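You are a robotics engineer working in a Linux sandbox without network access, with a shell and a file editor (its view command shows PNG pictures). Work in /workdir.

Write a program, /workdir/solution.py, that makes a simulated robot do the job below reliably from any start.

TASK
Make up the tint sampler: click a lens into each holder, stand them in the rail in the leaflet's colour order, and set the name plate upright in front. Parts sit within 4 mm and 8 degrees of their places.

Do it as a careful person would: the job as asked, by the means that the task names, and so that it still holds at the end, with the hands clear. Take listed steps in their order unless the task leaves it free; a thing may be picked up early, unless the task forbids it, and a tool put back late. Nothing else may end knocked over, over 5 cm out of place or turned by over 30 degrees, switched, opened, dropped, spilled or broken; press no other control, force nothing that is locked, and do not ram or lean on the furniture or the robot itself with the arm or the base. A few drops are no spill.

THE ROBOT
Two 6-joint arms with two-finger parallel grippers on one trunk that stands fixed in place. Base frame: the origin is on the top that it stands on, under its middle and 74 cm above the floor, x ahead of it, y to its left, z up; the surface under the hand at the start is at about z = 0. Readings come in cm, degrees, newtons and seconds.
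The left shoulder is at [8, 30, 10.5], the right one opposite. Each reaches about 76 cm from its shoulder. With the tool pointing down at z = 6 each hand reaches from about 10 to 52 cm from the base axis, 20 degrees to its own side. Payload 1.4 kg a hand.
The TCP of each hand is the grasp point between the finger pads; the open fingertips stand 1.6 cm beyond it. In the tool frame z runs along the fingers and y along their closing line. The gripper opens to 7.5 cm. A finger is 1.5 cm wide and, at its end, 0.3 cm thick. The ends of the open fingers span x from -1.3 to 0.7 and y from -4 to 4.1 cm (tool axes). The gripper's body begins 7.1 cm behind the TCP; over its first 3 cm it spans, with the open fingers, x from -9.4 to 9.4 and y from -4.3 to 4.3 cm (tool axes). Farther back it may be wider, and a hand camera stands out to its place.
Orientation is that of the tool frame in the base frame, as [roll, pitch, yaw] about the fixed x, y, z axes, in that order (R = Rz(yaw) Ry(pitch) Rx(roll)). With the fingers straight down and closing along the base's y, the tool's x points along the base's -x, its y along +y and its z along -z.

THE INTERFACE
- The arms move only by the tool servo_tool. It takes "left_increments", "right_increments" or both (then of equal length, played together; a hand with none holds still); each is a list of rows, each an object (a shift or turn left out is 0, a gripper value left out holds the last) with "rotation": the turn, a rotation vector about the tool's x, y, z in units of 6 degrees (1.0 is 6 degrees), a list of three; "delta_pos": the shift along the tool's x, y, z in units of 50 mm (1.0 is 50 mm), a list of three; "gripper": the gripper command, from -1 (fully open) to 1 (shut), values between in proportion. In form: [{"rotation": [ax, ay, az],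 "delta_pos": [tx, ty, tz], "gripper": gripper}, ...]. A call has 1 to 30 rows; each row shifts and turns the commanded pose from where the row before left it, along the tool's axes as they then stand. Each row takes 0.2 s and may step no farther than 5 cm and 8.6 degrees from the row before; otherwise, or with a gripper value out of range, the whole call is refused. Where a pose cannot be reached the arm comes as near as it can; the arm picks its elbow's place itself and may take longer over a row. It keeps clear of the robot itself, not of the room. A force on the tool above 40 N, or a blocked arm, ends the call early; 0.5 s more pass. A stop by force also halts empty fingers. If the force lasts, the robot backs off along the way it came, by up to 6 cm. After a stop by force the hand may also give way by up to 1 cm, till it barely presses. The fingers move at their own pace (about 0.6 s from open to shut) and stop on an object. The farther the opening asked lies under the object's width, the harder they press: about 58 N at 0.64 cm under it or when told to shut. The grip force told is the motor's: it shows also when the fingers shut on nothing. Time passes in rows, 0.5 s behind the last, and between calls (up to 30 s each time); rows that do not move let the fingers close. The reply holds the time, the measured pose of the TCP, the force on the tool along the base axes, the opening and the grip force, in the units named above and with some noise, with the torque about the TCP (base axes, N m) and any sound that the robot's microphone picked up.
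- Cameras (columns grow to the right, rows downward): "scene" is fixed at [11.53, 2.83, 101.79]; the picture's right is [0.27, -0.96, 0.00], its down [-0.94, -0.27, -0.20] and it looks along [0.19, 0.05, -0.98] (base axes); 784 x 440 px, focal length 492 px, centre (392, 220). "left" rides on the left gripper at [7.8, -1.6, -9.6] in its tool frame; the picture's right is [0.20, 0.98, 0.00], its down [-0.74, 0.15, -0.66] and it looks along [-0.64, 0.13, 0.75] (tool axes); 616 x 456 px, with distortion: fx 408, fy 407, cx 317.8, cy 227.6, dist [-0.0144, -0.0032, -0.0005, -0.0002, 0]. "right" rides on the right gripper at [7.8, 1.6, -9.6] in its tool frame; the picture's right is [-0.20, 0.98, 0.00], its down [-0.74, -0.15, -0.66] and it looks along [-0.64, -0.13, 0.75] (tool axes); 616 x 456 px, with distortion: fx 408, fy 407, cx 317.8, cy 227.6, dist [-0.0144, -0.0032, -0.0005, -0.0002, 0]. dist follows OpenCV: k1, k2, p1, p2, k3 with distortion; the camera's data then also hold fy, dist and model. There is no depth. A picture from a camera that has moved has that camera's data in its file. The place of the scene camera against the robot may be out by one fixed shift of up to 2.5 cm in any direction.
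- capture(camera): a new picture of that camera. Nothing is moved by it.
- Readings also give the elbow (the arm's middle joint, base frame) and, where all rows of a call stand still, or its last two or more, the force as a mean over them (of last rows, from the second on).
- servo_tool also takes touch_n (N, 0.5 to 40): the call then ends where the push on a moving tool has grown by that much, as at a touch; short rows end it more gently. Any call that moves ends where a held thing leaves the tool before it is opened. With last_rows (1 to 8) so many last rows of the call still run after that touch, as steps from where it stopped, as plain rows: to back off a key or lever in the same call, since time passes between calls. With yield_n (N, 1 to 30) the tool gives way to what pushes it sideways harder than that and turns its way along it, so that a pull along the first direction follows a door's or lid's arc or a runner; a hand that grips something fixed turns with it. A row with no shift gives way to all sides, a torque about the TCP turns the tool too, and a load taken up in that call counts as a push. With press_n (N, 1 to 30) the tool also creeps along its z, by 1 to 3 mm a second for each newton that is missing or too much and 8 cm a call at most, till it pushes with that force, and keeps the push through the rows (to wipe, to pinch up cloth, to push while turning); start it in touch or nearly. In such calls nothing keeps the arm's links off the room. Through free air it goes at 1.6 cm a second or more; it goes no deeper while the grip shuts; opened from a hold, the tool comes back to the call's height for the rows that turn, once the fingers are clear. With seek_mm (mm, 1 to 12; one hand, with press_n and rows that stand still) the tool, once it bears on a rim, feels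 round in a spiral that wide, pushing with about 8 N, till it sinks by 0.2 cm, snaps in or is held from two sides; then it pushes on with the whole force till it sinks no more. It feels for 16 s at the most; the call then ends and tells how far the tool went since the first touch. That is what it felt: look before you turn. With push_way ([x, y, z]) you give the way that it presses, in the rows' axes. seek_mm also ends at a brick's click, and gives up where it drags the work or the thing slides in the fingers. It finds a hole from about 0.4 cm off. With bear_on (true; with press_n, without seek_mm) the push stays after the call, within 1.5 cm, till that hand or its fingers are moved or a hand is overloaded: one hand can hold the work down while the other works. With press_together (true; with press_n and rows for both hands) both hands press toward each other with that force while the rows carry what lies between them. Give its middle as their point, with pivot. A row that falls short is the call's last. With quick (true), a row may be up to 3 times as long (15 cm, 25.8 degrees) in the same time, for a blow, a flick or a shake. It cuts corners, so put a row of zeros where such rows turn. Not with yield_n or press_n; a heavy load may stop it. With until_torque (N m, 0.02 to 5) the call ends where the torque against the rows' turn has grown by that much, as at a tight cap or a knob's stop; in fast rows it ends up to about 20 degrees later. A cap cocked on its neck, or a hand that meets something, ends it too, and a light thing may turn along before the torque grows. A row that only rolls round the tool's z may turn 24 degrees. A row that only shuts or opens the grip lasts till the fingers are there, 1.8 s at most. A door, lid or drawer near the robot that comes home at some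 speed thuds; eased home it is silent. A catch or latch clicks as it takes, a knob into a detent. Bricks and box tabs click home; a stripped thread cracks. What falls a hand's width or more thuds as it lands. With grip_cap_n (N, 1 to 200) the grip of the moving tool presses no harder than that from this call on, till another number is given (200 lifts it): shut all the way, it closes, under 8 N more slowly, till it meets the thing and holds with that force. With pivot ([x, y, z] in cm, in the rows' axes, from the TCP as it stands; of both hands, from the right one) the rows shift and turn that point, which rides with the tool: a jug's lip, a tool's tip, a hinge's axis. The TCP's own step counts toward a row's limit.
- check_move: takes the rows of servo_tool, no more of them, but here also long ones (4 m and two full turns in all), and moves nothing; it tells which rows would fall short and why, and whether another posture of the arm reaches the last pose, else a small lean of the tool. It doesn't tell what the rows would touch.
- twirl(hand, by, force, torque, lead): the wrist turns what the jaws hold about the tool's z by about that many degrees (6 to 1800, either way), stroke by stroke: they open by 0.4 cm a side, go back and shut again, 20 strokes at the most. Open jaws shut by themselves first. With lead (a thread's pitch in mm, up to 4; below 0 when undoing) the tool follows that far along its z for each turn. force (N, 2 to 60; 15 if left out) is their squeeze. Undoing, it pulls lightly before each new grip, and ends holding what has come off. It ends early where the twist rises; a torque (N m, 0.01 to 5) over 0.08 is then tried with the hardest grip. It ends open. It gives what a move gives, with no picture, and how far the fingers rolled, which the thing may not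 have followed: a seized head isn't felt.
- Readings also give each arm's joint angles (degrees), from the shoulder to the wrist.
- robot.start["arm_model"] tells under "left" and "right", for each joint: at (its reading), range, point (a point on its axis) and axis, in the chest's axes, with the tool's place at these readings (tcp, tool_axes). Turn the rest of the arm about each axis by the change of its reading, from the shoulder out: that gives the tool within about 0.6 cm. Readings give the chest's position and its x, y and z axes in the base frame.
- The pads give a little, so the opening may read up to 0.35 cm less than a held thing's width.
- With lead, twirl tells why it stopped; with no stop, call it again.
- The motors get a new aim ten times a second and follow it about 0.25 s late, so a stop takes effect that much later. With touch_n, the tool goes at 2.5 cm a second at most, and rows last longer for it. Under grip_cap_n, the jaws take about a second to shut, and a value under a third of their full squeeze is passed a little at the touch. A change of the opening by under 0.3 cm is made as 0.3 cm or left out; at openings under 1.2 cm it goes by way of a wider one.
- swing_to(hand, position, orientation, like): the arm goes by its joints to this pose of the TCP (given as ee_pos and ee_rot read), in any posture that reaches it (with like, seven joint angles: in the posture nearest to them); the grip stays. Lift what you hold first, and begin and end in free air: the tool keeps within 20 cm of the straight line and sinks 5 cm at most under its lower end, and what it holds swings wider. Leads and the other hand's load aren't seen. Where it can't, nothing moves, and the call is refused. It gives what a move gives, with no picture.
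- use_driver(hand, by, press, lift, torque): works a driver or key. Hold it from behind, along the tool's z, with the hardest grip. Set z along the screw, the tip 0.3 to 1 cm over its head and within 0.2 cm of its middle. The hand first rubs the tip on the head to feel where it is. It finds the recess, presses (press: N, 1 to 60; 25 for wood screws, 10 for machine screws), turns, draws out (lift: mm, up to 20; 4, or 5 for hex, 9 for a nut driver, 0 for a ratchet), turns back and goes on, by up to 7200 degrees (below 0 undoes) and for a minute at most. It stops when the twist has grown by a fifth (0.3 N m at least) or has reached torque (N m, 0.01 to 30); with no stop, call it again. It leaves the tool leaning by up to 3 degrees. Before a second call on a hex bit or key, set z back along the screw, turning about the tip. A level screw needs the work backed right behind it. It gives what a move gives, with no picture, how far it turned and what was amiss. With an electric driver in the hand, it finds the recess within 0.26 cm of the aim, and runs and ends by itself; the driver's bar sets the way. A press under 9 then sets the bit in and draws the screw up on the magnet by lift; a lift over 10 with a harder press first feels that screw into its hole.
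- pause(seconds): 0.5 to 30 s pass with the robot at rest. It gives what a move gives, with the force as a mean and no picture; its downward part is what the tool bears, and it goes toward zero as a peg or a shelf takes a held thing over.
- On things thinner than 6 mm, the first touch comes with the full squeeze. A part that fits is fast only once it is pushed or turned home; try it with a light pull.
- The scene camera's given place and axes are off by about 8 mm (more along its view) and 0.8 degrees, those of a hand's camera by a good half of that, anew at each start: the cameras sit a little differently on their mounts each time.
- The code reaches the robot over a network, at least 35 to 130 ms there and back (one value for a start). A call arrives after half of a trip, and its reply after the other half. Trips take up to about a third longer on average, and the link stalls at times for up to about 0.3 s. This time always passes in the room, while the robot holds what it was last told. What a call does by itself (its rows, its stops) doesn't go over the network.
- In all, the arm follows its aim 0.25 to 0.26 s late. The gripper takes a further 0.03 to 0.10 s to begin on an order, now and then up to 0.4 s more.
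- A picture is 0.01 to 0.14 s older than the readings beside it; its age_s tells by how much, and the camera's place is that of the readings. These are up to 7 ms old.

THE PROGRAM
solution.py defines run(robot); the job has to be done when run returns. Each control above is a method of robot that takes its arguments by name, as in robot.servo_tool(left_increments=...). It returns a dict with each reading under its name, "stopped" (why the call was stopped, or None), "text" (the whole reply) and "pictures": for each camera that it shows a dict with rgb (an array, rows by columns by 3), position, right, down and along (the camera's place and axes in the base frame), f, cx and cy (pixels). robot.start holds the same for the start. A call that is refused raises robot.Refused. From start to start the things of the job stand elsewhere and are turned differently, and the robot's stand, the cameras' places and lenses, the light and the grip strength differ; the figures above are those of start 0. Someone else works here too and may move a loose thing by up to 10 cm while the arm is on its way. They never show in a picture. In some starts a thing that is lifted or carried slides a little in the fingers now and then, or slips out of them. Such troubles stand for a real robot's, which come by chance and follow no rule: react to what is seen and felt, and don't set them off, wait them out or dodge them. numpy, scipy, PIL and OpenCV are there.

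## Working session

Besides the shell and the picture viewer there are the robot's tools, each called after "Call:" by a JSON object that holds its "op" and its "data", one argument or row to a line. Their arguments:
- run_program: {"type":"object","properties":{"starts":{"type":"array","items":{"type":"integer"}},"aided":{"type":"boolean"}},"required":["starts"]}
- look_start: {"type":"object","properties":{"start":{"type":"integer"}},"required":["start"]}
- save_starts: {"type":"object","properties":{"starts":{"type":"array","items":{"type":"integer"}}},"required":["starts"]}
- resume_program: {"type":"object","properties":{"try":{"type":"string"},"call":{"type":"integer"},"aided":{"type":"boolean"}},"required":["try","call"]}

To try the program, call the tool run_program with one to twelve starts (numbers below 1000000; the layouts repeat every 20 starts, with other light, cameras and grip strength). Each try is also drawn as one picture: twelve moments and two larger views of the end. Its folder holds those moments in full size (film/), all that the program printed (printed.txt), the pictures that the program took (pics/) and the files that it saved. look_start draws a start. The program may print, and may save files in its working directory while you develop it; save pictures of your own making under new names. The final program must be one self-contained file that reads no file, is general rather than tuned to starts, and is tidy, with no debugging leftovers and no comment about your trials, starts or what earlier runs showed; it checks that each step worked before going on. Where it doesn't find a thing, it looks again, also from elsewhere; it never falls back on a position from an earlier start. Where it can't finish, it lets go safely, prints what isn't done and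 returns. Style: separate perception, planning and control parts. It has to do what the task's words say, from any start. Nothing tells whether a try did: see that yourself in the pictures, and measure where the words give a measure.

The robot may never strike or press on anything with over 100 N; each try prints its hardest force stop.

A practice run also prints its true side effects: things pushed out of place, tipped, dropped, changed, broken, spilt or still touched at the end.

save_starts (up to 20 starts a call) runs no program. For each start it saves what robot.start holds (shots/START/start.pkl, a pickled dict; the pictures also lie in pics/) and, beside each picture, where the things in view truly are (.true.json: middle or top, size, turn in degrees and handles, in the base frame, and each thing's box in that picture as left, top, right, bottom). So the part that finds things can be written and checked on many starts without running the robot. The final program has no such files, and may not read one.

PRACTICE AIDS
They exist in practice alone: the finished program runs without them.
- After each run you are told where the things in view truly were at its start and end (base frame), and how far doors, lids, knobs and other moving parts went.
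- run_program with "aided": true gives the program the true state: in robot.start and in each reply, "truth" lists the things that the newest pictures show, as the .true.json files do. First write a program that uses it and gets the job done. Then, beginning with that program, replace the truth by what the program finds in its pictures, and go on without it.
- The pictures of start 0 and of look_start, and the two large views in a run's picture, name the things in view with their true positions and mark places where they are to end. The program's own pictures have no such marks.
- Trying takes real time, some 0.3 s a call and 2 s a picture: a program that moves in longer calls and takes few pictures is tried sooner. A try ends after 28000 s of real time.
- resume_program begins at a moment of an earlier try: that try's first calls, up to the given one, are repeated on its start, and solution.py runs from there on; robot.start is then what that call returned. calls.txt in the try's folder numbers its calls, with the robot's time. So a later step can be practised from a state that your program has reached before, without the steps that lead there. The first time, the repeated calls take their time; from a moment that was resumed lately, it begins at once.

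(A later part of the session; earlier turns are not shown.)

```bash
cd /workdir && ls -la . dev && cat dev/mk.sh && cat dev/p1_geom.py && cat dev/p2_shapes.py
```

```text
.:
total 80
drwxr-xr-x  7 agent agent  4096 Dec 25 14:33 .
drwxr-xr-x 22 root  root   4096 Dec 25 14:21 ..
drwxr-xr-x  2 agent agent  4096 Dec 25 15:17 dev
drwxr-xr-x  2 agent agent  4096 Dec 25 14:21 pics
drwxr-xr-x 13 agent agent  4096 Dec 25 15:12 runs
drwxr-xr-x 22 agent agent  4096 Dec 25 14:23 shots
-rw-r--r--  1 agent agent 46027 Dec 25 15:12 solution.py
drwxr-xr-x  3 agent agent  4096 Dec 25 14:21 start0

dev:
total 488612
drwxr-xr-x 2 agent agent      4096 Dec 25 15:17 .
drwxr-xr-x 7 agent agent      4096 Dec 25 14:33 ..
-rw-r--r-- 1 agent agent      1263 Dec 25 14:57 a1.py
-rw-r--r-- 1 agent agent      1149 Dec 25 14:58 a2.py
-rw-r--r-- 1 agent agent       975 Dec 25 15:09 a4.py
-rw-r--r-- 1 agent agent      1542 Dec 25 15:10 a5.py
-rw-r--r-- 1 agent agent      1853 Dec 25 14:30 ba1.py
-rw-r--r-- 1 agent agent       908 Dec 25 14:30 cam0.py
-rw-r--r-- 1 agent agent     42966 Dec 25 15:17 core.py
-rw-r--r-- 1 agent agent 124912334 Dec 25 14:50 d1.pkl
-rw-r--r-- 1 agent agent      1871 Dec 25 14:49 d1.py
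-rw-r--r-- 1 agent agent 124983719 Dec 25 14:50 d1q.pkl
-rw-r--r-- 1 agent agent    194755 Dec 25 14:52 d1s.pkl
-rw-r--r-- 1 agent agent      3299 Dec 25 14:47 d2.py
-rw-r--r-- 1 agent agent      3054 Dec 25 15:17 d3.py
-rw-r--r-- 1 agent agent       820 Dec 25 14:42 dbg.py
-rw-r--r-- 1 agent agent      1625 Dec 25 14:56 e1.py
-rw-r--r-- 1 agent agent       730 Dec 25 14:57 e2.py
-rw-r--r-- 1 agent agent      2712 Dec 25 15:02 e3.py
-rw-r--r-- 1 agent agent       721 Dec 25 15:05 e4.py
-rw-r--r-- 1 agent agent      3354 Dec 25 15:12 e5.py
-rw-r--r-- 1 agent agent       633 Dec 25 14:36 f1.py
-rw-r--r-- 1 agent agent      1933 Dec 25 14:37 f2.py
-rw-r--r-- 1 agent agent      3798 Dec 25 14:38 f3.py
-rw-r--r-- 1 agent agent      8774 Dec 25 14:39 fingers.pkl
-rw-r--r-- 1 agent agent      1205 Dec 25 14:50 k1.py
-rw-r--r-- 1 agent agent       212 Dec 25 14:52 k2.py
-rw-r--r-- 1 agent agent      1808 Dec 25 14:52 k3.py
-rw-r--r-- 1 agent agent       929 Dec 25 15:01 k4.py
-rw-r--r-- 1 agent agent      3333 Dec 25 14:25 lib0.py
-rw-r--r-- 1 agent agent   4538612 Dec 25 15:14 m1.png
-rw-r--r-- 1 agent agent   1161684 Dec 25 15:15 m2.png
-rwxr-xr-x 1 agent agent       204 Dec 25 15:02 mk.sh
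-rw-r--r-- 1 agent agent       837 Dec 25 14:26 mont.py
-rw-r--r-- 1 agent agent       811 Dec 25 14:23 ov.py
-rw-r--r-- 1 agent agent   3151119 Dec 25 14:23 ov0.png
-rw-r--r-- 1 agent agent   3336254 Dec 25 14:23 ov12.png
-rw-r--r-- 1 agent agent   1005478 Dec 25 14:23 ov18.png
-rw-r--r-- 1 agent agent   3129668 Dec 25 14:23 ov6.png
-rw-r--r-- 1 agent agent      2644 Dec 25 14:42 p1_geom.py
-rw-r--r-- 1 agent agent     13136 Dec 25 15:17 p2_shapes.py
-rw-r--r-- 1 agent agent     11613 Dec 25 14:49 p3_view.py
-rw-r--r-- 1 agent agent      7164 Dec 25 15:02 p5_model.py
-rw-r--r-- 1 agent agent      8409 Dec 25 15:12 p7_control.py
-rw-r--r-- 1 agent agent 230462591 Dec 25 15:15 r11.pkl
-rw-r--r-- 1 agent agent      1298 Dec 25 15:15 rp.py
-rw-r--r-- 1 agent agent       371 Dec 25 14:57 spy.py
-rw-r--r-- 1 agent agent       591 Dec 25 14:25 t1.py
-rw-r--r-- 1 agent agent      1175 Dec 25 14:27 t2.py
-rw-r--r-- 1 agent agent      1565 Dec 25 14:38 v0.py
-rw-r--r-- 1 agent agent       653 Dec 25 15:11 v1.py
-rw-r--r-- 1 agent agent      1103 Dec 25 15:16 v2.py
-rw-r--r-- 1 agent agent      2172 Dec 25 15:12 x0.py
-rw-r--r-- 1 agent agent   3174161 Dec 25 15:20 z.png
-rw-r--r-- 1 agent agent      1120 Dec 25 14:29 zoom.py
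#!/bin/bash
# builds core.py from the parts; with arguments also ../solution.py = core + those files
cd /workdir/dev; cat p[0-9]*_*.py > core.py
if [ -n "$1" ]; then cat core.py "$@" > ../solution.py; fi
"""Make up the tint sampler: lenses into holders, holders into the rail, name plate in front.

Lengths are in cm and angles in degrees unless a name says otherwise.  A pose is a 4x4 matrix.
The file has four parts: shapes of the things, perception, planning and control, and the job itself.
"""
import itertools

import cv2
import numpy as np
from scipy import ndimage
from scipy.optimize import least_squares
from scipy.spatial import ConvexHull
from scipy.spatial.transform import Rotation


# ======================================================================================
# Geometry
# ======================================================================================

X, Y, Z = np.eye(3)


def pose(rotation=None, place=(0.0, 0.0, 0.0)):
    result = np.eye(4)
    if rotation is not None:
        result[:3, :3] = rotation
    result[:3, 3] = place
    return result


def turn(vector):
    """Rotation matrix of a rotation vector in degrees."""
    return cv2.Rodrigues(np.radians(np.asarray(vector, float)))[0]


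def turn_of(rotation):
    return np.degrees(Rotation.from_matrix(rotation).as_rotvec())


def inverse(frame):
    return pose(frame[:3, :3].T, -frame[:3, :3].T @ frame[:3, 3])


def carry(frame, points):
    return np.asarray(points, float) @ frame[:3, :3].T + frame[:3, 3]


def shifted(frame, shift):
    return pose(frame[:3, :3], frame[:3, 3] + shift)


def nudged(frame, step):
    """The frame shifted by step[:3] and turned about its origin by step[3:], both in its own axes."""
    return frame @ pose(turn(step[3:]), step[:3])


def step_between(first, second):
    """The step that nudges the first frame into the second."""
    between = inverse(first) @ second
    return np.r_[between[:3, 3], turn_of(between[:3, :3])]


def flat_pose(x, y, z, yaw=0.0):
    return pose(turn(Z * yaw), (x, y, z))


def yaw_of(frame):
    return float(np.degrees(np.arctan2(frame[1, 0], frame[0, 0])))


def wrapped(angle, period=360.0):
    return (angle + period / 2) % period - period / 2


def unit(vectors):
    vectors = np.asarray(vectors, float)
    return vectors / np.maximum(np.linalg.norm(vectors, axis=-1, keepdims=True), 1e-9)


def sample_line(start, end, spacing, margin=0.0):
    """Evenly spread points on a line and the line's direction at each."""
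    start, end = np.asarray(start, float), np.asarray(end, float)
    length = np.linalg.norm(end - start)
    count = max(1, int(round((length - 2 * margin) / spacing)))
    along = margin + (np.arange(count) + 0.5) / count * (length - 2 * margin)
    way = (end - start) / length
    return start + along[:, None] * way, np.tile(way, (count, 1))


# ======================================================================================
# Shapes of the things
# ======================================================================================

BOARD_HALF = (14.5, 40.0)
BOARD_FACE_HALF = (14.32, 39.83)
BOARD_TOP = 0.9
PEDESTAL_TOP = 2.1

LENS_RADIUS = 2.09
LENS_THICKNESS = 0.4
LENS_RIM = 0.29

RING_RADIUS = 2.637
RING_HOLE = 1.865
RING_MOUTH = 2.28
RING_LEDGE = 0.45
HOLDER_THICKNESS = 0.8
HANDLE_HALF_WIDTH = 0.71
HANDLE_END = 8.05
HANDLE_FOOT = 0.01
HANDLE_TOP = 0.79
TAPER = (0.3, 0.15, 0.2)
RING_BEVEL = 0.095
FOOT_BEVEL = 0.03

PLATE_HALF_LENGTH = 6.0
PLATE_HALF_THICKNESS = 0.15
PLATE_HEIGHT = 3.4
STRIPE = (2.95, 3.28)
STRIPE_HALF_LENGTH = 5.95
REST_HALF = (6.65, 0.8)
REST_HEIGHT = 0.9

# The stand, in a frame on the table under its middle: x away from the robot, y along the rail.
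STAND_BEHIND_BOARD_MIDDLE = 7.5
BASE_HALF = (4.95, 20.97)
BASE_TOP = 2.5
BASE_BEVEL = 0.08
BASE_FOOT = 0.05
RAIL_HALF_LENGTH = 20.31
RAIL_FRONT = -1.89
SLOT_PITCH = 5.8
SLOT_HALF_WIDTH = 0.735
SLOT_CHAMFER = 0.38
SLOT_FLOOR = 2.08
FRONT_WALL_END = 3.28
BACK_WALL_END = 5.08
BACK_WALL_FACE = 2.79
BACK_WALL_REAR = 1.97
FRONT_WALL_FACE = 3.63
FRONT_WALL_OUTSIDE = 4.24
PLATE_SLOT_X = -3.92
PLATE_BOX_HALF = (0.7, 6.65)
PLATE_MOUTH_HALF = (0.33, 6.2)
PLATE_BOX_TOP = 3.38

# The slots lean back by 45 degrees: SLOT_UP runs up a slot, SLOT_OUT out of its back wall.
SLOT_UP = unit([1.0, 0.0, 1.0])
SLOT_OUT = unit([-1.0, 0.0, 1.0])

# A finger's outline in the tool frame, y counted outward from half the opening.
FINGER_OUTLINE = np.array([[-4.21, 0.10, -3.0], [-0.65, -0.04, 1.24], [0.59, -0.02, 1.46],
                           [0.73, 0.21, 1.40], [0.81, 0.65, -1.42], [0.87, 1.46, -3.5]])
FINGER_ROOT = np.array([[0.9, 2.75, -6.2], [0.9, 2.85, -9.0], [0.9, 0.2, -9.0], [-6.0, 0.2, -5.0]])


class Solid:
    """A convex body that hides what lies behind it."""

    def __init__(self, corners):
        self.planes = np.unique(ConvexHull(corners).equations.round(6), axis=0)

    def hides(self, eye, points, grown=-0.03):
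        at_eye = self.planes[:, :3] @ eye + self.planes[:, 3] - grown
        at_point = points @ self.planes[:, :3].T + self.planes[:, 3] - grown
        with np.errstate(divide='ignore', invalid='ignore'):
            crossing = at_eye / (at_eye - at_point)
        enters = np.where((at_eye > 0) & (at_point < 0), crossing, 0.0).max(1)
        leaves = np.where((at_eye < 0) & (at_point > 0), crossing, 1.0).min(1)
        return (enters < leaves) & ~((at_eye > 0) & (at_point > 0)).any(1)


class Outlined(Solid):
    """A convex body that also knows its edges."""

    def __init__(self, corners, spacing):
        super().__init__(corners)
        corners, lines = np.asarray(corners, float), []
        touching = np.abs(corners @ self.planes[:, :3].T + self.planes[:, 3]) < 1e-4
        for first, second in itertools.combinations(range(len(corners)), 2):
            faces = self.planes[touching[first] & touching[second]]
            if len(faces) == 2:
                points, ways = sample_line(corners[first], corners[second], spacing, 0.04)
                left_first = np.cross(faces[0, :3], faces[1, :3]) @ ways[0] > 0
                lines.append((points, ways, np.tile(faces if left_first else faces[::-1], (len(points), 1, 1))))
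        self.points, self.ways, self.faces = joined(lines)

    def outline(self, eye):
        """The edges against the background, with the body on their left."""
        left, right = (self.faces @ np.r_[eye, 1] > 0).T
        return self.points[left != right], (self.ways * np.where(left, 1, -1)[:, None])[left != right]

    def creases(self, eye):
        """The edges between two faces that are both well in view."""
        facing = (self.faces[..., :3] * unit(eye - self.points)[:, None]).sum(2).min(1) > 0.05
        return self.points[facing], self.ways[facing]


def box_corners(xs, ys, zs):
    return np.array(list(itertools.product(xs, ys, zs)), float)


def circle(radius, count):
    angle = (np.arange(count) + 0.5) * 2 * np.pi / count
    radial = np.c_[np.cos(angle), np.sin(angle), np.zeros(count)]
    return radius * radial, np.cross(Z, radial)


def polygon(corners, spacing, margin=0.0, closed=True):
    corners = [np.asarray(corner, float) for corner in corners]
    ends = zip(corners, corners[1:] + corners[:1]) if closed else zip(corners, corners[1:])
    return joined([sample_line(start, end, spacing, margin) for start, end in ends])


def rectangle(half, z, spacing, margin=0.0, x=0.0):
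    signs = ((1, -1), (1, 1), (-1, 1), (-1, -1))
    return polygon([(x + i * half[0], j * half[1], z) for i, j in signs], spacing, margin)


def joined(parts):
    return tuple(np.concatenate(column) for column in zip(*parts))


def with_contrast(lines, contrast):
    """Contrast 1: darker on the left of the line's direction, seen from above; 0: not known."""
    return lines[0], lines[1], np.full(len(lines[0]), float(contrast))


def wall_silhouette(lines, low, high, eye):
    """The outline of an upright wall: its foot where it faces the eye, else its top."""
    points, ways = lines
    facing = ((eye - points) * np.cross(ways, Z)).sum(1) > 0
    near, far = (low, high) if eye[2] > (low + high) / 2 else (high, low)
    return points + np.where(facing, near, far)[:, None] * Z, ways


class LensShape:
    """Origin in the middle of the lens."""

    def __init__(self):
        self.rim = circle(LENS_RADIUS, 56)
        points = circle(LENS_RADIUS, 12)[0]
        self.solids = [Solid(np.r_[points + Z * LENS_THICKNESS / 2, points - Z * LENS_THICKNESS / 2])]

    def edges(self, eye):
        return with_contrast(wall_silhouette(self.rim, -LENS_RIM / 2, LENS_RIM / 2, eye), 1)


class HolderShape:
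    """Origin under the middle of the ring, recess up, the handle along -x."""

    def __init__(self, filled):
        self.filled = filled
        points, ways = circle(RING_RADIUS, 64)
        free = (points[:, 0] > 0) | (np.abs(points[:, 1]) > HANDLE_HALF_WIDTH + 0.15)
        self.outer = points[free], ways[free]
        points, ways = circle(RING_HOLE, 40)
        self.hole = points, -ways
        across, through = np.array([-1, 1]) * HANDLE_HALF_WIDTH, np.array([HANDLE_FOOT, HANDLE_TOP])
        tapered = np.array([1, -1])
        self.handle = Outlined(np.r_[box_corners((-RING_RADIUS, TAPER[0] - HANDLE_END), across, through),
                                     box_corners([-HANDLE_END], across + tapered * TAPER[1],
                                                 through + tapered * TAPER[2])], 0.2)
        ring = circle(RING_RADIUS, 12)[0]
        self.solids = [self.handle, Solid(np.r_[ring, ring + Z * HOLDER_THICKNESS])]

    def edges(self, eye):
        points, ways = wall_silhouette(self.outer, FOOT_BEVEL, HOLDER_THICKNESS - RING_BEVEL, eye)
        seen = ~self.handle.hides(eye, points)
        parts = [(points[seen], ways[seen])]
        points, ways = self.handle.outline(eye)
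        seen = (points[:, 0] < -RING_RADIUS - 0.3) & ~self.solids[1].hides(eye, points, 0.1)
        parts.append((points[seen], ways[seen]))
        if not self.filled:
            points, ways = wall_silhouette(self.hole, 0.0, RING_LEDGE, eye)
            seen = np.ones(len(points), bool)
            for height, radius in ((HOLDER_THICKNESS, RING_MOUTH - 0.1), (RING_LEDGE, RING_HOLE + 0.01)):
                share = (height - points[:, 2]) / (eye[2] - points[:, 2])
                seen &= np.linalg.norm((points + share[:, None] * (eye - points))[:, :2], axis=1) < radius
            parts.append((points[seen], ways[seen]))
        return with_contrast(joined(parts), 1)


class PlateShape:
    """Origin under the middle of the plate, x along it.  Both faces bear a dark stripe."""

    def __init__(self):
        length, thickness = np.array([-1, 1]) * PLATE_HALF_LENGTH, np.array([-1, 1]) * PLATE_HALF_THICKNESS
        self.solids = [Outlined(box_corners(length, thickness, (0, PLATE_HEIGHT)), 0.15)]

    def edges(self, eye):
        parts = [with_contrast(self.solids[0].outline(eye), 0)]
        points, ways = self.solids[0].creases(eye)
        at_ends = np.abs(ways[:, 0]) < 0.5
        parts.append(with_contrast((points[at_ends], ways[at_ends]), 0))
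        side = np.sign(eye[1])
        if abs(eye[1]) > 0.08 * np.linalg.norm(eye):
            corners = [(side * x, side * PLATE_HALF_THICKNESS, z) for x, z in (
                (STRIPE_HALF_LENGTH, STRIPE[0]), (-STRIPE_HALF_LENGTH, STRIPE[0]),
                (-STRIPE_HALF_LENGTH, STRIPE[1]), (STRIPE_HALF_LENGTH, STRIPE[1]))]
            parts.append(with_contrast(polygon(corners, 0.3), 1))
        return joined(parts)


class RestShape:
    """The slotted block that the plate comes in.  Origin under its middle, x along it."""

    def __init__(self):
        sides = np.array([-1, 1])
        self.solids = [Outlined(box_corners(sides * REST_HALF[0], sides * REST_HALF[1], (0, REST_HEIGHT)), 0.3)]

    def edges(self, eye):
        return with_contrast(self.solids[0].outline(eye), 1)


def in_rail(up, out, y):
    return up * SLOT_UP + out * SLOT_OUT + y * Y


def slot_y(index):
    """Slots are counted from the left, as the robot faces the stand."""
    return (3 - index) * SLOT_PITCH


class StandShape:
    """The stand with the board that it is fixed to."""

    def __init__(self):
        end = RAIL_HALF_LENGTH
        shoulder = np.array([RAIL_FRONT, 0, FRONT_WALL_OUTSIDE / SLOT_OUT[2] + RAIL_FRONT])
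        front = [np.array([RAIL_FRONT, 0, BASE_TOP]), shoulder, in_rail(FRONT_WALL_END, FRONT_WALL_OUTSIDE, 0),
                 in_rail(FRONT_WALL_END, FRONT_WALL_FACE + 0.2, 0)]
        back = [in_rail(BACK_WALL_END, BACK_WALL_FACE, 0), in_rail(BACK_WALL_END, BACK_WALL_REAR, 0)]
        back.append(np.array([back[1][0], 0, BASE_TOP]))
        feet = [np.array([x, 0, BASE_TOP]) for x in (front[3][0], -1.3)]
        self.solids = [Solid(box_corners((-BASE_HALF[0], BASE_HALF[0]), (-BASE_HALF[1], BASE_HALF[1]),
                                         (BOARD_TOP, BASE_TOP))),
                       Solid(box_corners(PLATE_SLOT_X + np.array([-1, 1]) * PLATE_BOX_HALF[0],
                                         (-PLATE_BOX_HALF[1], PLATE_BOX_HALF[1]), (BASE_TOP, PLATE_BOX_TOP))),
                       Solid([p + s * end * Y for p in front + feet[:1] for s in (-1, 1)]),
                       Solid([p + s * end * Y for p in back + feet[1:] for s in (-1, 1)])]
        lines = [sample_line(p - end * Y, p + end * Y, 0.8, 0.3) for p in front[:3] + back[:2]]
        for side in (-1, 1):
            lines.append(polygon([p + side * end * Y for p in front[:3]], 0.3, 0.15, closed=False))
            lines.append(polygon([p + side * end * Y for p in back], 0.3, 0.15, closed=False))
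        borders = [end] + [slot_y(i) + s * SLOT_HALF_WIDTH for i in range(7) for s in (1, -1)] + [-end]
        for left, right in zip(borders[::2], borders[1::2]):
            side = [(SLOT_FLOOR, left), (BACK_WALL_END - SLOT_CHAMFER, left), (BACK_WALL_END, left - SLOT_CHAMFER),
                    (BACK_WALL_END, right + SLOT_CHAMFER), (BACK_WALL_END - SLOT_CHAMFER, right), (SLOT_FLOOR, right)]
            self.solids.append(Solid([in_rail(up, out, y) for up, y in side
                                      for out in (BACK_WALL_FACE, FRONT_WALL_FACE)]))
            face = [in_rail(up, FRONT_WALL_FACE, y) for up, y in side]
            lines += [polygon(face[:3], 0.25, 0.08, closed=False), sample_line(face[2], face[3], 0.7, 0.2),
                      polygon(face[3:], 0.25, 0.08, closed=False)]
        lines += [rectangle(PLATE_BOX_HALF, PLATE_BOX_TOP, 0.4, 0.15, PLATE_SLOT_X),
                  rectangle(PLATE_MOUTH_HALF, PLATE_BOX_TOP, 0.4, 0.1, PLATE_SLOT_X)]
        points, ways = rectangle(BOARD_FACE_HALF, BOARD_TOP, 1.0, 0.5, -STAND_BEHIND_BOARD_MIDDLE)
        self.fixed_lines = joined([with_contrast(joined(lines), 0), with_contrast((points, -ways), 1)])
        self.base = rectangle(BASE_HALF, 0.0, 0.6, 0.3)

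    def edges(self, eye):
        base = with_contrast(wall_silhouette(self.base, BOARD_TOP + BASE_FOOT, BASE_TOP - BASE_BEVEL, eye), 1)
        points, ways, contrast = joined([self.fixed_lines, base])
        seen = ~np.any([solid.hides(eye, points, -0.12 if i == 0 else -0.03) for i, solid in enumerate(self.solids)], axis=0)
        return points[seen], ways[seen], contrast[seen]


class FingersShape:
    """Both fingers at one opening, in the tool frame."""

    def __init__(self, gap):
        self.gap = gap
        self.solids = []

    def corners(self, side, outline=FINGER_OUTLINE):
        return (outline + Y * self.gap / 2) * [1, side, 1]

    def edges(self, eye):
        parts = []
        for side in (1, -1):
            corners = self.corners(side)
            inner_face_seen = self.gap > 1.0 and side * eye[1] < self.gap / 2 - 0.7
            for i in range(0 if inner_face_seen else 2, len(corners) - 1):
                points, ways = sample_line(corners[i], corners[i + 1], 0.12 if i == 2 else 0.25, 0.06)
                parts.append((points, -side * ways))
        return with_contrast(joined(parts), 1)
```

```bash
cd /workdir && cat dev/p3_view.py && cat dev/p5_model.py
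```

```text
# ======================================================================================
# Perception: fitting shapes to pictures
# ======================================================================================

EDGE_NOISE_PX = 1.0
EDGE_SPACING_PX = 4.0
LEAST_EDGE_STRENGTH = 3.0


def stated_camera_pose(picture):
    axes = np.array([picture['right'], picture['down'], picture['along']]).T
    return pose(Rotation.from_matrix(axes).as_matrix(), picture['position'])


class View:
    """One picture of a hand camera."""

    def __init__(self, picture):
        self.rgb = np.asarray(picture['rgb'])
        self.height, self.width = self.rgb.shape[:2]
        self.focal = np.array([picture['f'], picture.get('fy', picture['f'])], float)
        self.centre = np.array([picture['cx'], picture['cy']], float)
        self.distortion = np.array(picture.get('dist', np.zeros(5)), float)
        self.smooth = cv2.GaussianBlur(self.rgb.astype(np.float32), (0, 0), 0.6)
        self.paleness = np.log(self.smooth.min(2) + 15.0)
        self.blocked = np.zeros((self.height, self.width), np.uint8)

    def project(self, points):
        """Pixels of points given in the camera's frame; far outside the picture for points beside it."""
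        depth = points[..., 2]
        x, y = (points[..., i] / np.maximum(depth, 1e-3) for i in (0, 1))
        square = np.minimum(x * x + y * y, 2.0)
        k1, k2, p1, p2, k3 = self.distortion
        scale = 1 + square * (k1 + square * (k2 + square * k3))
        xc, yc = np.clip(x, -1.5, 1.5), np.clip(y, -1.5, 1.5)
        bent = np.stack([x * scale + 2 * p1 * xc * yc + p2 * (square + 2 * xc * xc),
                         y * scale + 2 * p2 * xc * yc + p1 * (square + 2 * yc * yc)], -1)
        return np.where(depth[..., None] > 0.5, np.clip(bent, -20, 20), -20.0) * self.focal + self.centre

    def shows(self, pixels, margin=3):
        column, row = np.round(pixels[..., 0]).astype(int), np.round(pixels[..., 1]).astype(int)
        inside = (column >= margin) & (row >= margin) & (column < self.width - margin) & (row < self.height - margin)
        return inside & (self.blocked[np.where(inside, row, 0), np.where(inside, column, 0)] == 0)

    def block(self, points, margin=4):
        """Hide the convex hull of points in the camera's frame."""
        hull = cv2.convexHull(np.round(self.project(points)).astype(np.int32))
        cv2.fillConvexPoly(self.blocked, hull, 1)
        cv2.polylines(self.blocked, [hull], True, 1, 2 * margin)

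    @staticmethod
    def sample(image, pixels):
        grid = np.asarray(pixels, np.float32).reshape(len(pixels), -1, 2)
        values = cv2.remap(image, grid[..., 0], grid[..., 1], cv2.INTER_LINEAR, borderMode=cv2.BORDER_REPLICATE)
        return values.reshape(np.shape(pixels)[:-1] + image.shape[2:])

    def pixels_and_normals(self, points, ways):
        pixels = self.project(points)
        along = unit(self.project(points + 0.01 * ways) - pixels)
        return pixels, np.c_[-along[:, 1], along[:, 0]]

    def find_edges(self, pixels, normals, contrast, reach):
        """How far along each normal the likeliest edge lies, and its strength."""
        steps = np.arange(-reach - 1, reach + 1.01, 0.5)
        line = pixels[:, None] + steps[None, :, None] * normals[:, None]
        sideways = np.c_[normals[:, 1], -normals[:, 0]][:, None]
        profile = np.mean([self.sample(self.smooth, line + side * sideways) for side in (-1.2, 0, 1.2)], axis=0)
        slope = np.sqrt(((profile[:, 2:] - profile[:, :-2]) ** 2).mean(2))
        palest = profile.min(2)
        slope[(palest[:, 2:] - palest[:, :-2]) * contrast[:, None] < 0] = 0
        middle = slope[:, 1:-1]
        is_peak = (middle >= slope[:, 2:]) & (middle >= slope[:, :-2])
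        nearness = np.exp(-0.5 * (steps[2:-2] / (0.7 * reach)) ** 2)
        merit = is_peak * np.minimum(middle, 16 + 0.2 * middle) * nearness
        best, each = merit.argmax(1), np.arange(len(pixels))
        before, peak, after = slope[each, best], slope[each, best + 1], slope[each, best + 2]
        offset = steps[best + 2] + 0.25 * (before - after) / np.minimum(before - 2 * peak + after, -1e-6)
        found = merit.max(1) > 0
        return np.where(found, offset, 0.0), np.where(found, peak, 0.0)


class Body:
    """A shape at a pose.  Its slack tells how far it may be off along and about its own axes."""

    def __init__(self, shape, frame, slack=(0, 0, 0, 0, 0, 0)):
        self.shape = shape
        self.frame = frame
        self.slack = np.array(slack, float)
        self.seen = 0
        self.support = 0.0


def visible_edges(view, camera, body, bodies):
    """The edge points of a body, in its own frame, that the camera should see."""
    to_body = inverse(body.frame) @ camera
    points, ways, contrast = body.shape.edges(to_body[:3, 3])
    pixels = view.project(carry(inverse(to_body), points))
    travelled = np.cumsum(np.minimum(np.linalg.norm(np.diff(pixels, axis=0, prepend=-99), axis=1), EDGE_SPACING_PX))
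    seen = view.shows(pixels) & (np.diff(travelled // EDGE_SPACING_PX, prepend=-1) > 0)
    points, ways, contrast = points[seen], ways[seen], contrast[seen]
    seen = np.ones(len(points), bool)
    for other in bodies:
        if other is not body and len(points):
            to_other = inverse(other.frame)
            eye, there = carry(to_other, camera[:3, 3]), carry(to_other @ body.frame, points)
            for solid in other.shape.solids:
                seen &= ~solid.hides(eye, there, 0.08)
    return points[seen], ways[seen], contrast[seen]


def coarse_shift(view, camera, bodies, reach, hiders=(), rolls=(0.0,)):
    """The turn of the camera, up to reach pixels, that lays the bodies' outlines best on the picture."""
    lines = []
    for body in bodies:
        points, ways, contrast = visible_edges(view, camera, body, list(bodies) + list(hiders))
        to_camera = inverse(camera) @ body.frame
        lines.append((carry(to_camera, points[contrast != 0]), ways[contrast != 0] @ to_camera[:3, :3].T))
    points, ways = joined(lines)
    if len(points) < 8:
        return np.zeros(6)
    step = max(1.5, reach / 14)
    paleness = cv2.GaussianBlur(view.paleness, (0, 0), 0.7 * step)
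    grid = np.arange(-reach, reach + 0.1, step) / view.focal[0]
    turns = np.array(list(itertools.product(grid, grid, np.radians(rolls))))
    normals = view.pixels_and_normals(points, ways)[1]
    pixels = view.project(np.einsum('pi,kij->kpj', points, Rotation.from_rotvec(turns).as_matrix()))
    rise = view.sample(paleness, pixels + 1.2 * step * normals) - view.sample(paleness, pixels - 1.2 * step * normals)
    merit = (np.clip(rise, -0.2, 0.45) * view.shows(pixels)).sum(1)
    merit *= 1 - 0.15 * (turns[:, :2] ** 2).sum(1) / grid[-1] ** 2
    return np.r_[0, 0, 0, np.degrees(turns[merit.argmax()])]


def fit_bodies(view, camera, certainty, bodies, reaches=(8, 5, 3, 2), hiders=(), start=None):
    """Move the camera and the bodies that have slack until the bodies' edges lie on the picture's.

    certainty is the information matrix of the camera's pose, or None for a camera that is known.
    Returns the camera's pose and the information that the picture gave about it.
    """
    loose = [np.flatnonzero(body.slack) for body in bodies]
    columns = np.cumsum([6] + [len(axes) for axes in loose])
    prior = np.diag(np.concatenate([np.zeros(6)] + [b.slack[axes] ** -2.0 for b, axes in zip(bodies, loose)]))
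    prior[:6, :6] = 1e9 * np.eye(6) if certainty is None else certainty
    expected_camera, expected = camera, [body.frame for body in bodies]
    camera = camera if start is None else start
    gained = np.zeros_like(prior)
    for reach in reaches:
        matches = [match_edges(view, camera, body, list(bodies) + list(hiders), reach) for body in bodies]
        for _ in range(4):
            gained, pull = np.zeros_like(prior), np.zeros(len(prior))
            for i, (body, (points, targets, normals)) in enumerate(zip(bodies, matches)):
                misfit, by_camera, by_body = edge_misfit(view, camera, body, points, targets, normals)
                weight = 1 / (1 + (misfit / (0.3 * reach)) ** 2) ** 2 / EDGE_NOISE_PX ** 2
                where = np.r_[0:6, columns[i]:columns[i + 1]]
                slope = np.c_[by_camera, by_body[:, loose[i]]]
                gained[np.ix_(where, where)] += slope.T @ (weight[:, None] * slope)
                pull[where] += slope.T @ (weight * misfit)
                body.support = np.sum(np.abs(misfit) < 1.0) / max(body.seen, 1)
            drift = np.concatenate([step_between(expected_camera, camera)] + [
                step_between(frame, body.frame)[axes] for frame, body, axes in zip(expected, bodies, loose)])
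            change = -np.linalg.solve(gained + prior, pull + prior @ drift)
            camera = nudged(camera, change[:6])
            for i, body in enumerate(bodies):
                step = np.zeros(6)
                step[loose[i]] = change[columns[i]:columns[i + 1]]
                body.frame = nudged(body.frame, step)
    rest = (gained + prior)[6:, 6:]
    return camera, gained[:6, :6] - gained[:6, 6:] @ np.linalg.solve(rest, gained[6:, :6])


def match_edges(view, camera, body, bodies, reach):
    points, ways, contrast = visible_edges(view, camera, body, bodies)
    body.seen = len(points)
    if not len(points):
        return points, np.zeros((0, 2)), np.zeros((0, 2))
    to_camera = inverse(camera) @ body.frame
    pixels, normals = view.pixels_and_normals(carry(to_camera, points), ways @ to_camera[:3, :3].T)
    offset, strength = view.find_edges(pixels, normals, contrast, reach)
    targets = pixels + offset[:, None] * normals
    found = (strength > LEAST_EDGE_STRENGTH) & view.shows(targets)
    return points[found], targets[found], normals[found]


def edge_misfit(view, camera, body, points, targets, normals):
    """Distances in pixels from the edges found, and their slopes by a nudge of the camera and of the body."""
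    to_camera = inverse(camera) @ body.frame
    seen = carry(to_camera, points)
    misfit = ((view.project(seen) - targets) * normals).sum(1)
    scaled = normals * view.focal / seen[:, 2:]
    slope = np.c_[scaled, -(scaled * seen[:, :2]).sum(1) / seen[:, 2]]
    own_slope = slope @ to_camera[:3, :3]
    by_camera = -np.c_[slope, np.radians(np.cross(seen, slope))]
    return misfit, by_camera, np.c_[own_slope, np.radians(np.cross(points, own_slope))]


def block_fingers(view, mount, gap):
    fingers, to_camera = FingersShape(gap), inverse(mount)
    for side in (1, -1):
        view.block(carry(to_camera, fingers.corners(side)[:5]))
        upper = np.r_[FINGER_OUTLINE[[0, 4, 5]], [[0.6, 0.0, -1.42]], FINGER_ROOT]
        view.block(carry(to_camera, fingers.corners(side, upper)))
    view.block(carry(to_camera, box_corners((-3.0, 1.5), (-4.3, 4.3), (-8.0, -7.0))))


def fit_mount(pictures, mount):
    """The camera's true pose on the tool, from pictures of the fingers at known openings."""
    certainty = np.diag(np.array([0.4, 0.4, 0.7, 0.4, 0.4, 0.4]) ** -2.0)
    for i, (picture, gap) in enumerate(pictures):
        view, fingers = View(picture), Body(FingersShape(gap), np.eye(4))
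        start = None
        if i == 0:
            tilt = np.radians(coarse_shift(view, mount, [fingers], 45)[3:])
            start = nudged(mount, np.r_[np.cross(tilt, carry(inverse(mount), np.zeros(3))), 0, 0, 0])
        reaches = (14, 10, 7, 4, 2) if i == 0 else (5, 3, 2)
        mount, gained = fit_bodies(view, mount, certainty, [fingers], reaches, start=start)
        certainty = certainty + gained
    return mount


# ======================================================================================
# Perception: where the arms truly are
# ======================================================================================

class Chain:
    """An arm's kinematics as its motors read them."""

    def __init__(self, start, side):
        model = start['arm_model'][side]
        chest = pose(np.array(start['chest axes']).T, start['chest position'])
        self.moving = [i for i, (low, high) in enumerate(model['range']) if high > low]
        self.home = np.array(model['at'])[self.moving]
        self.limits = np.array(model['range'])[self.moving]
        self.points = carry(chest, np.array(model['point'])[self.moving])
        self.axes = unit(np.array(model['axis'])[self.moving] @ chest[:3, :3].T)
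        self.tool = chest @ pose(Rotation.from_matrix(np.array(model['tool_axes']).T).as_matrix(), model['tcp'])
        self.shoulder = self.points[0] * [1, 1, 0]

    def forward(self, joints):
        """The tool's pose, and each joint's axis and a point on it."""
        link, axes, points = np.eye(4), [], []
        for point, axis, angle in zip(self.points, self.axes, joints - self.home):
            axes.append(link[:3, :3] @ axis)
            points.append(carry(link, point))
            rotation = turn(axis * angle)
            link = link @ pose(rotation, point - rotation @ point)
        return link @ self.tool, np.array(axes), np.array(points)

    def tool_and_slopes(self, joints):
        """The tool's pose, and its nudge for a degree of each joint."""
        tool, axes, points = self.forward(joints)
        return tool, nudges_by_turns(tool, axes, points)

    def weight_torques(self, joints):
        """Roughly what the arm's own weight asks of each joint, in N m."""
        tool, axes, points = self.forward(joints)
        masses = ((2, (points[1] + points[2]) / 2, 1.2), (3, (points[2] + points[3]) / 2, 1.0),
                  (4, points[4], 0.5), (6, carry(tool, (1.0, 0.0, -9.0)), 0.9))
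        torques = np.zeros(6)
        for bearers, place, kg in masses:
            lever = place - points[:bearers]
            torques[:bearers] += 0.0981 * kg * (axes[:bearers, 1] * lever[:, 0] - axes[:bearers, 0] * lever[:, 1])
        return torques

    def margin(self, joints):
        return float(np.minimum(joints - self.limits[:, 0], self.limits[:, 1] - joints).min())


def nudges_by_turns(frame, axes, points):
    """The nudge of a frame (one column each) for a turn of one degree about each axis."""
    shifts = np.radians(np.cross(axes, frame[:3, 3] - points))
    return np.r_[(shifts @ frame[:3, :3]).T, (axes @ frame[:3, :3]).T]


def passed_on(offset):
    """The matrix that turns a frame's nudge into that of a frame fixed to it at this offset."""
    slides = np.r_[offset[:3, :3].T, np.zeros((3, 3))]
    return np.c_[slides, nudges_by_turns(offset, np.eye(3), np.zeros((3, 3)))]


def solve_joints(tool_and_slopes, target, joints):
    """Joint angles that put the tool at the target, or None."""
    weights = np.array([1, 1, 1, 0.35, 0.35, 0.35])
    for _ in range(30):
        tool, slopes = tool_and_slopes(joints)
        error = step_between(tool, target) * weights
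        if np.abs(error).max() < 0.002:
            return joints
        slopes = slopes * weights[:, None]
        change = np.linalg.solve(slopes.T @ slopes + 1e-4 * np.eye(6), slopes.T @ error)
        joints = joints + change * min(1.0, 25 / np.abs(change).max())
    return None


class TrueArm:
    """A Kalman estimate, fed by the hand's camera, of how the arm differs from its readings."""

    OFFSET, SAG, BACKLASH, LOCAL, BASE, TOOL = (slice(i, i + 6) for i in range(0, 36, 6))
    LOCAL_SPREAD = np.array([0.06, 0.06, 0.06, 0.12, 0.12, 0.1])
    LOCAL_RANGE = 40.0
    PLAY = 0.17
    PICTURE_NOISE = np.array([0.015, 0.015, 0.02, 0.05, 0.05, 0.05])

    def __init__(self, chain, mount):
        self.chain = chain
        self.mount = mount
        self.joints = chain.home
        self.play = np.zeros(6)
        self.state = np.zeros(36)
        self.state[self.SAG] = (0.0, 0.1, 0.05, 0.5, 0.5, 0.0)
        self.state[self.BACKLASH] = (-0.16, -0.03, -0.01, -0.05, -0.08, -0.05)
        spread = np.r_[[1.5, 1.5, 2.0, 2.5, 2.5, 2.0], [0.01, 0.15, 0.2, 0.6, 0.6, 0.3], [0.04] * 6,
                       self.LOCAL_SPREAD, [1.2, 1.2, 1.0, 0.7, 1.0, 1.0], [0.15, 0.15, 0.15, 0.4, 0.4, 0.4]]
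        self.covariance = np.diag(spread ** 2)
        self.correct(chain.tool @ mount, np.diag(np.array([1.0, 1.0, 0.8, 5.0, 5.0, 5.0]) ** -2.0))

    def follow(self, joints):
        """Take note that the motors have turned to these angles."""
        moved = joints - self.joints
        self.play = np.clip(self.play + moved / self.PLAY, -1, 1)
        self.joints = joints
        keep = np.ones(len(self.state))
        keep[self.LOCAL] = np.exp(-np.linalg.norm(moved) / self.LOCAL_RANGE)
        self.state *= keep
        self.covariance *= np.outer(keep, keep)
        self.covariance[self.LOCAL, self.LOCAL] += np.diag((1 - keep[self.LOCAL] ** 2) * self.LOCAL_SPREAD ** 2)

    def motor_angles(self, joints):
        """The motors' angles for these joint angles, once the gears' play is taken up."""
        way = np.clip((joints - self.joints) / 0.02 + self.play, -1, 1)
        return joints - self.state[self.BACKLASH] * (way - self.play)

    def tool_and_slopes(self, joints):
        state = self.state
        true_joints = (joints + state[self.OFFSET] + state[self.LOCAL] + state[self.BACKLASH] * self.play
                       + state[self.SAG] * self.chain.weight_torques(joints))
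        tool, slopes = self.chain.tool_and_slopes(true_joints)
        foot = pose(place=self.chain.shoulder)
        return nudged(nudged(foot, state[self.BASE]) @ inverse(foot) @ tool, state[self.TOOL]), slopes

    def tool(self):
        return self.tool_and_slopes(self.joints)[0]

    def camera(self):
        return self.tool() @ self.mount

    def camera_slopes(self):
        tool, by_joints = self.tool_and_slopes(self.joints)
        by_base = passed_on(shifted(tool, -self.chain.shoulder))
        return passed_on(self.mount) @ np.c_[by_joints, by_joints * self.chain.weight_torques(self.joints),
                                             by_joints * self.play, by_joints, by_base, np.eye(6)]

    def camera_covariance(self):
        slopes = self.camera_slopes()
        return slopes @ self.covariance @ slopes.T + np.diag(self.PICTURE_NOISE ** 2)

    def correct(self, camera, information):
        """Learn from a measured pose of the camera."""
        noise = np.linalg.inv(information + 1e-4 * np.eye(6)) + np.diag(self.PICTURE_NOISE ** 2)
        before = self.state.copy()
        for _ in range(3):
            slopes = self.camera_slopes()
            gain = self.covariance @ slopes.T @ np.linalg.inv(slopes @ self.covariance @ slopes.T + noise)
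            self.state = before + gain @ (step_between(self.camera(), camera) + slopes @ (self.state - before))
        rest = np.eye(len(before)) - gain @ slopes
        self.covariance = rest @ self.covariance @ rest.T + gain @ noise @ gain.T
```

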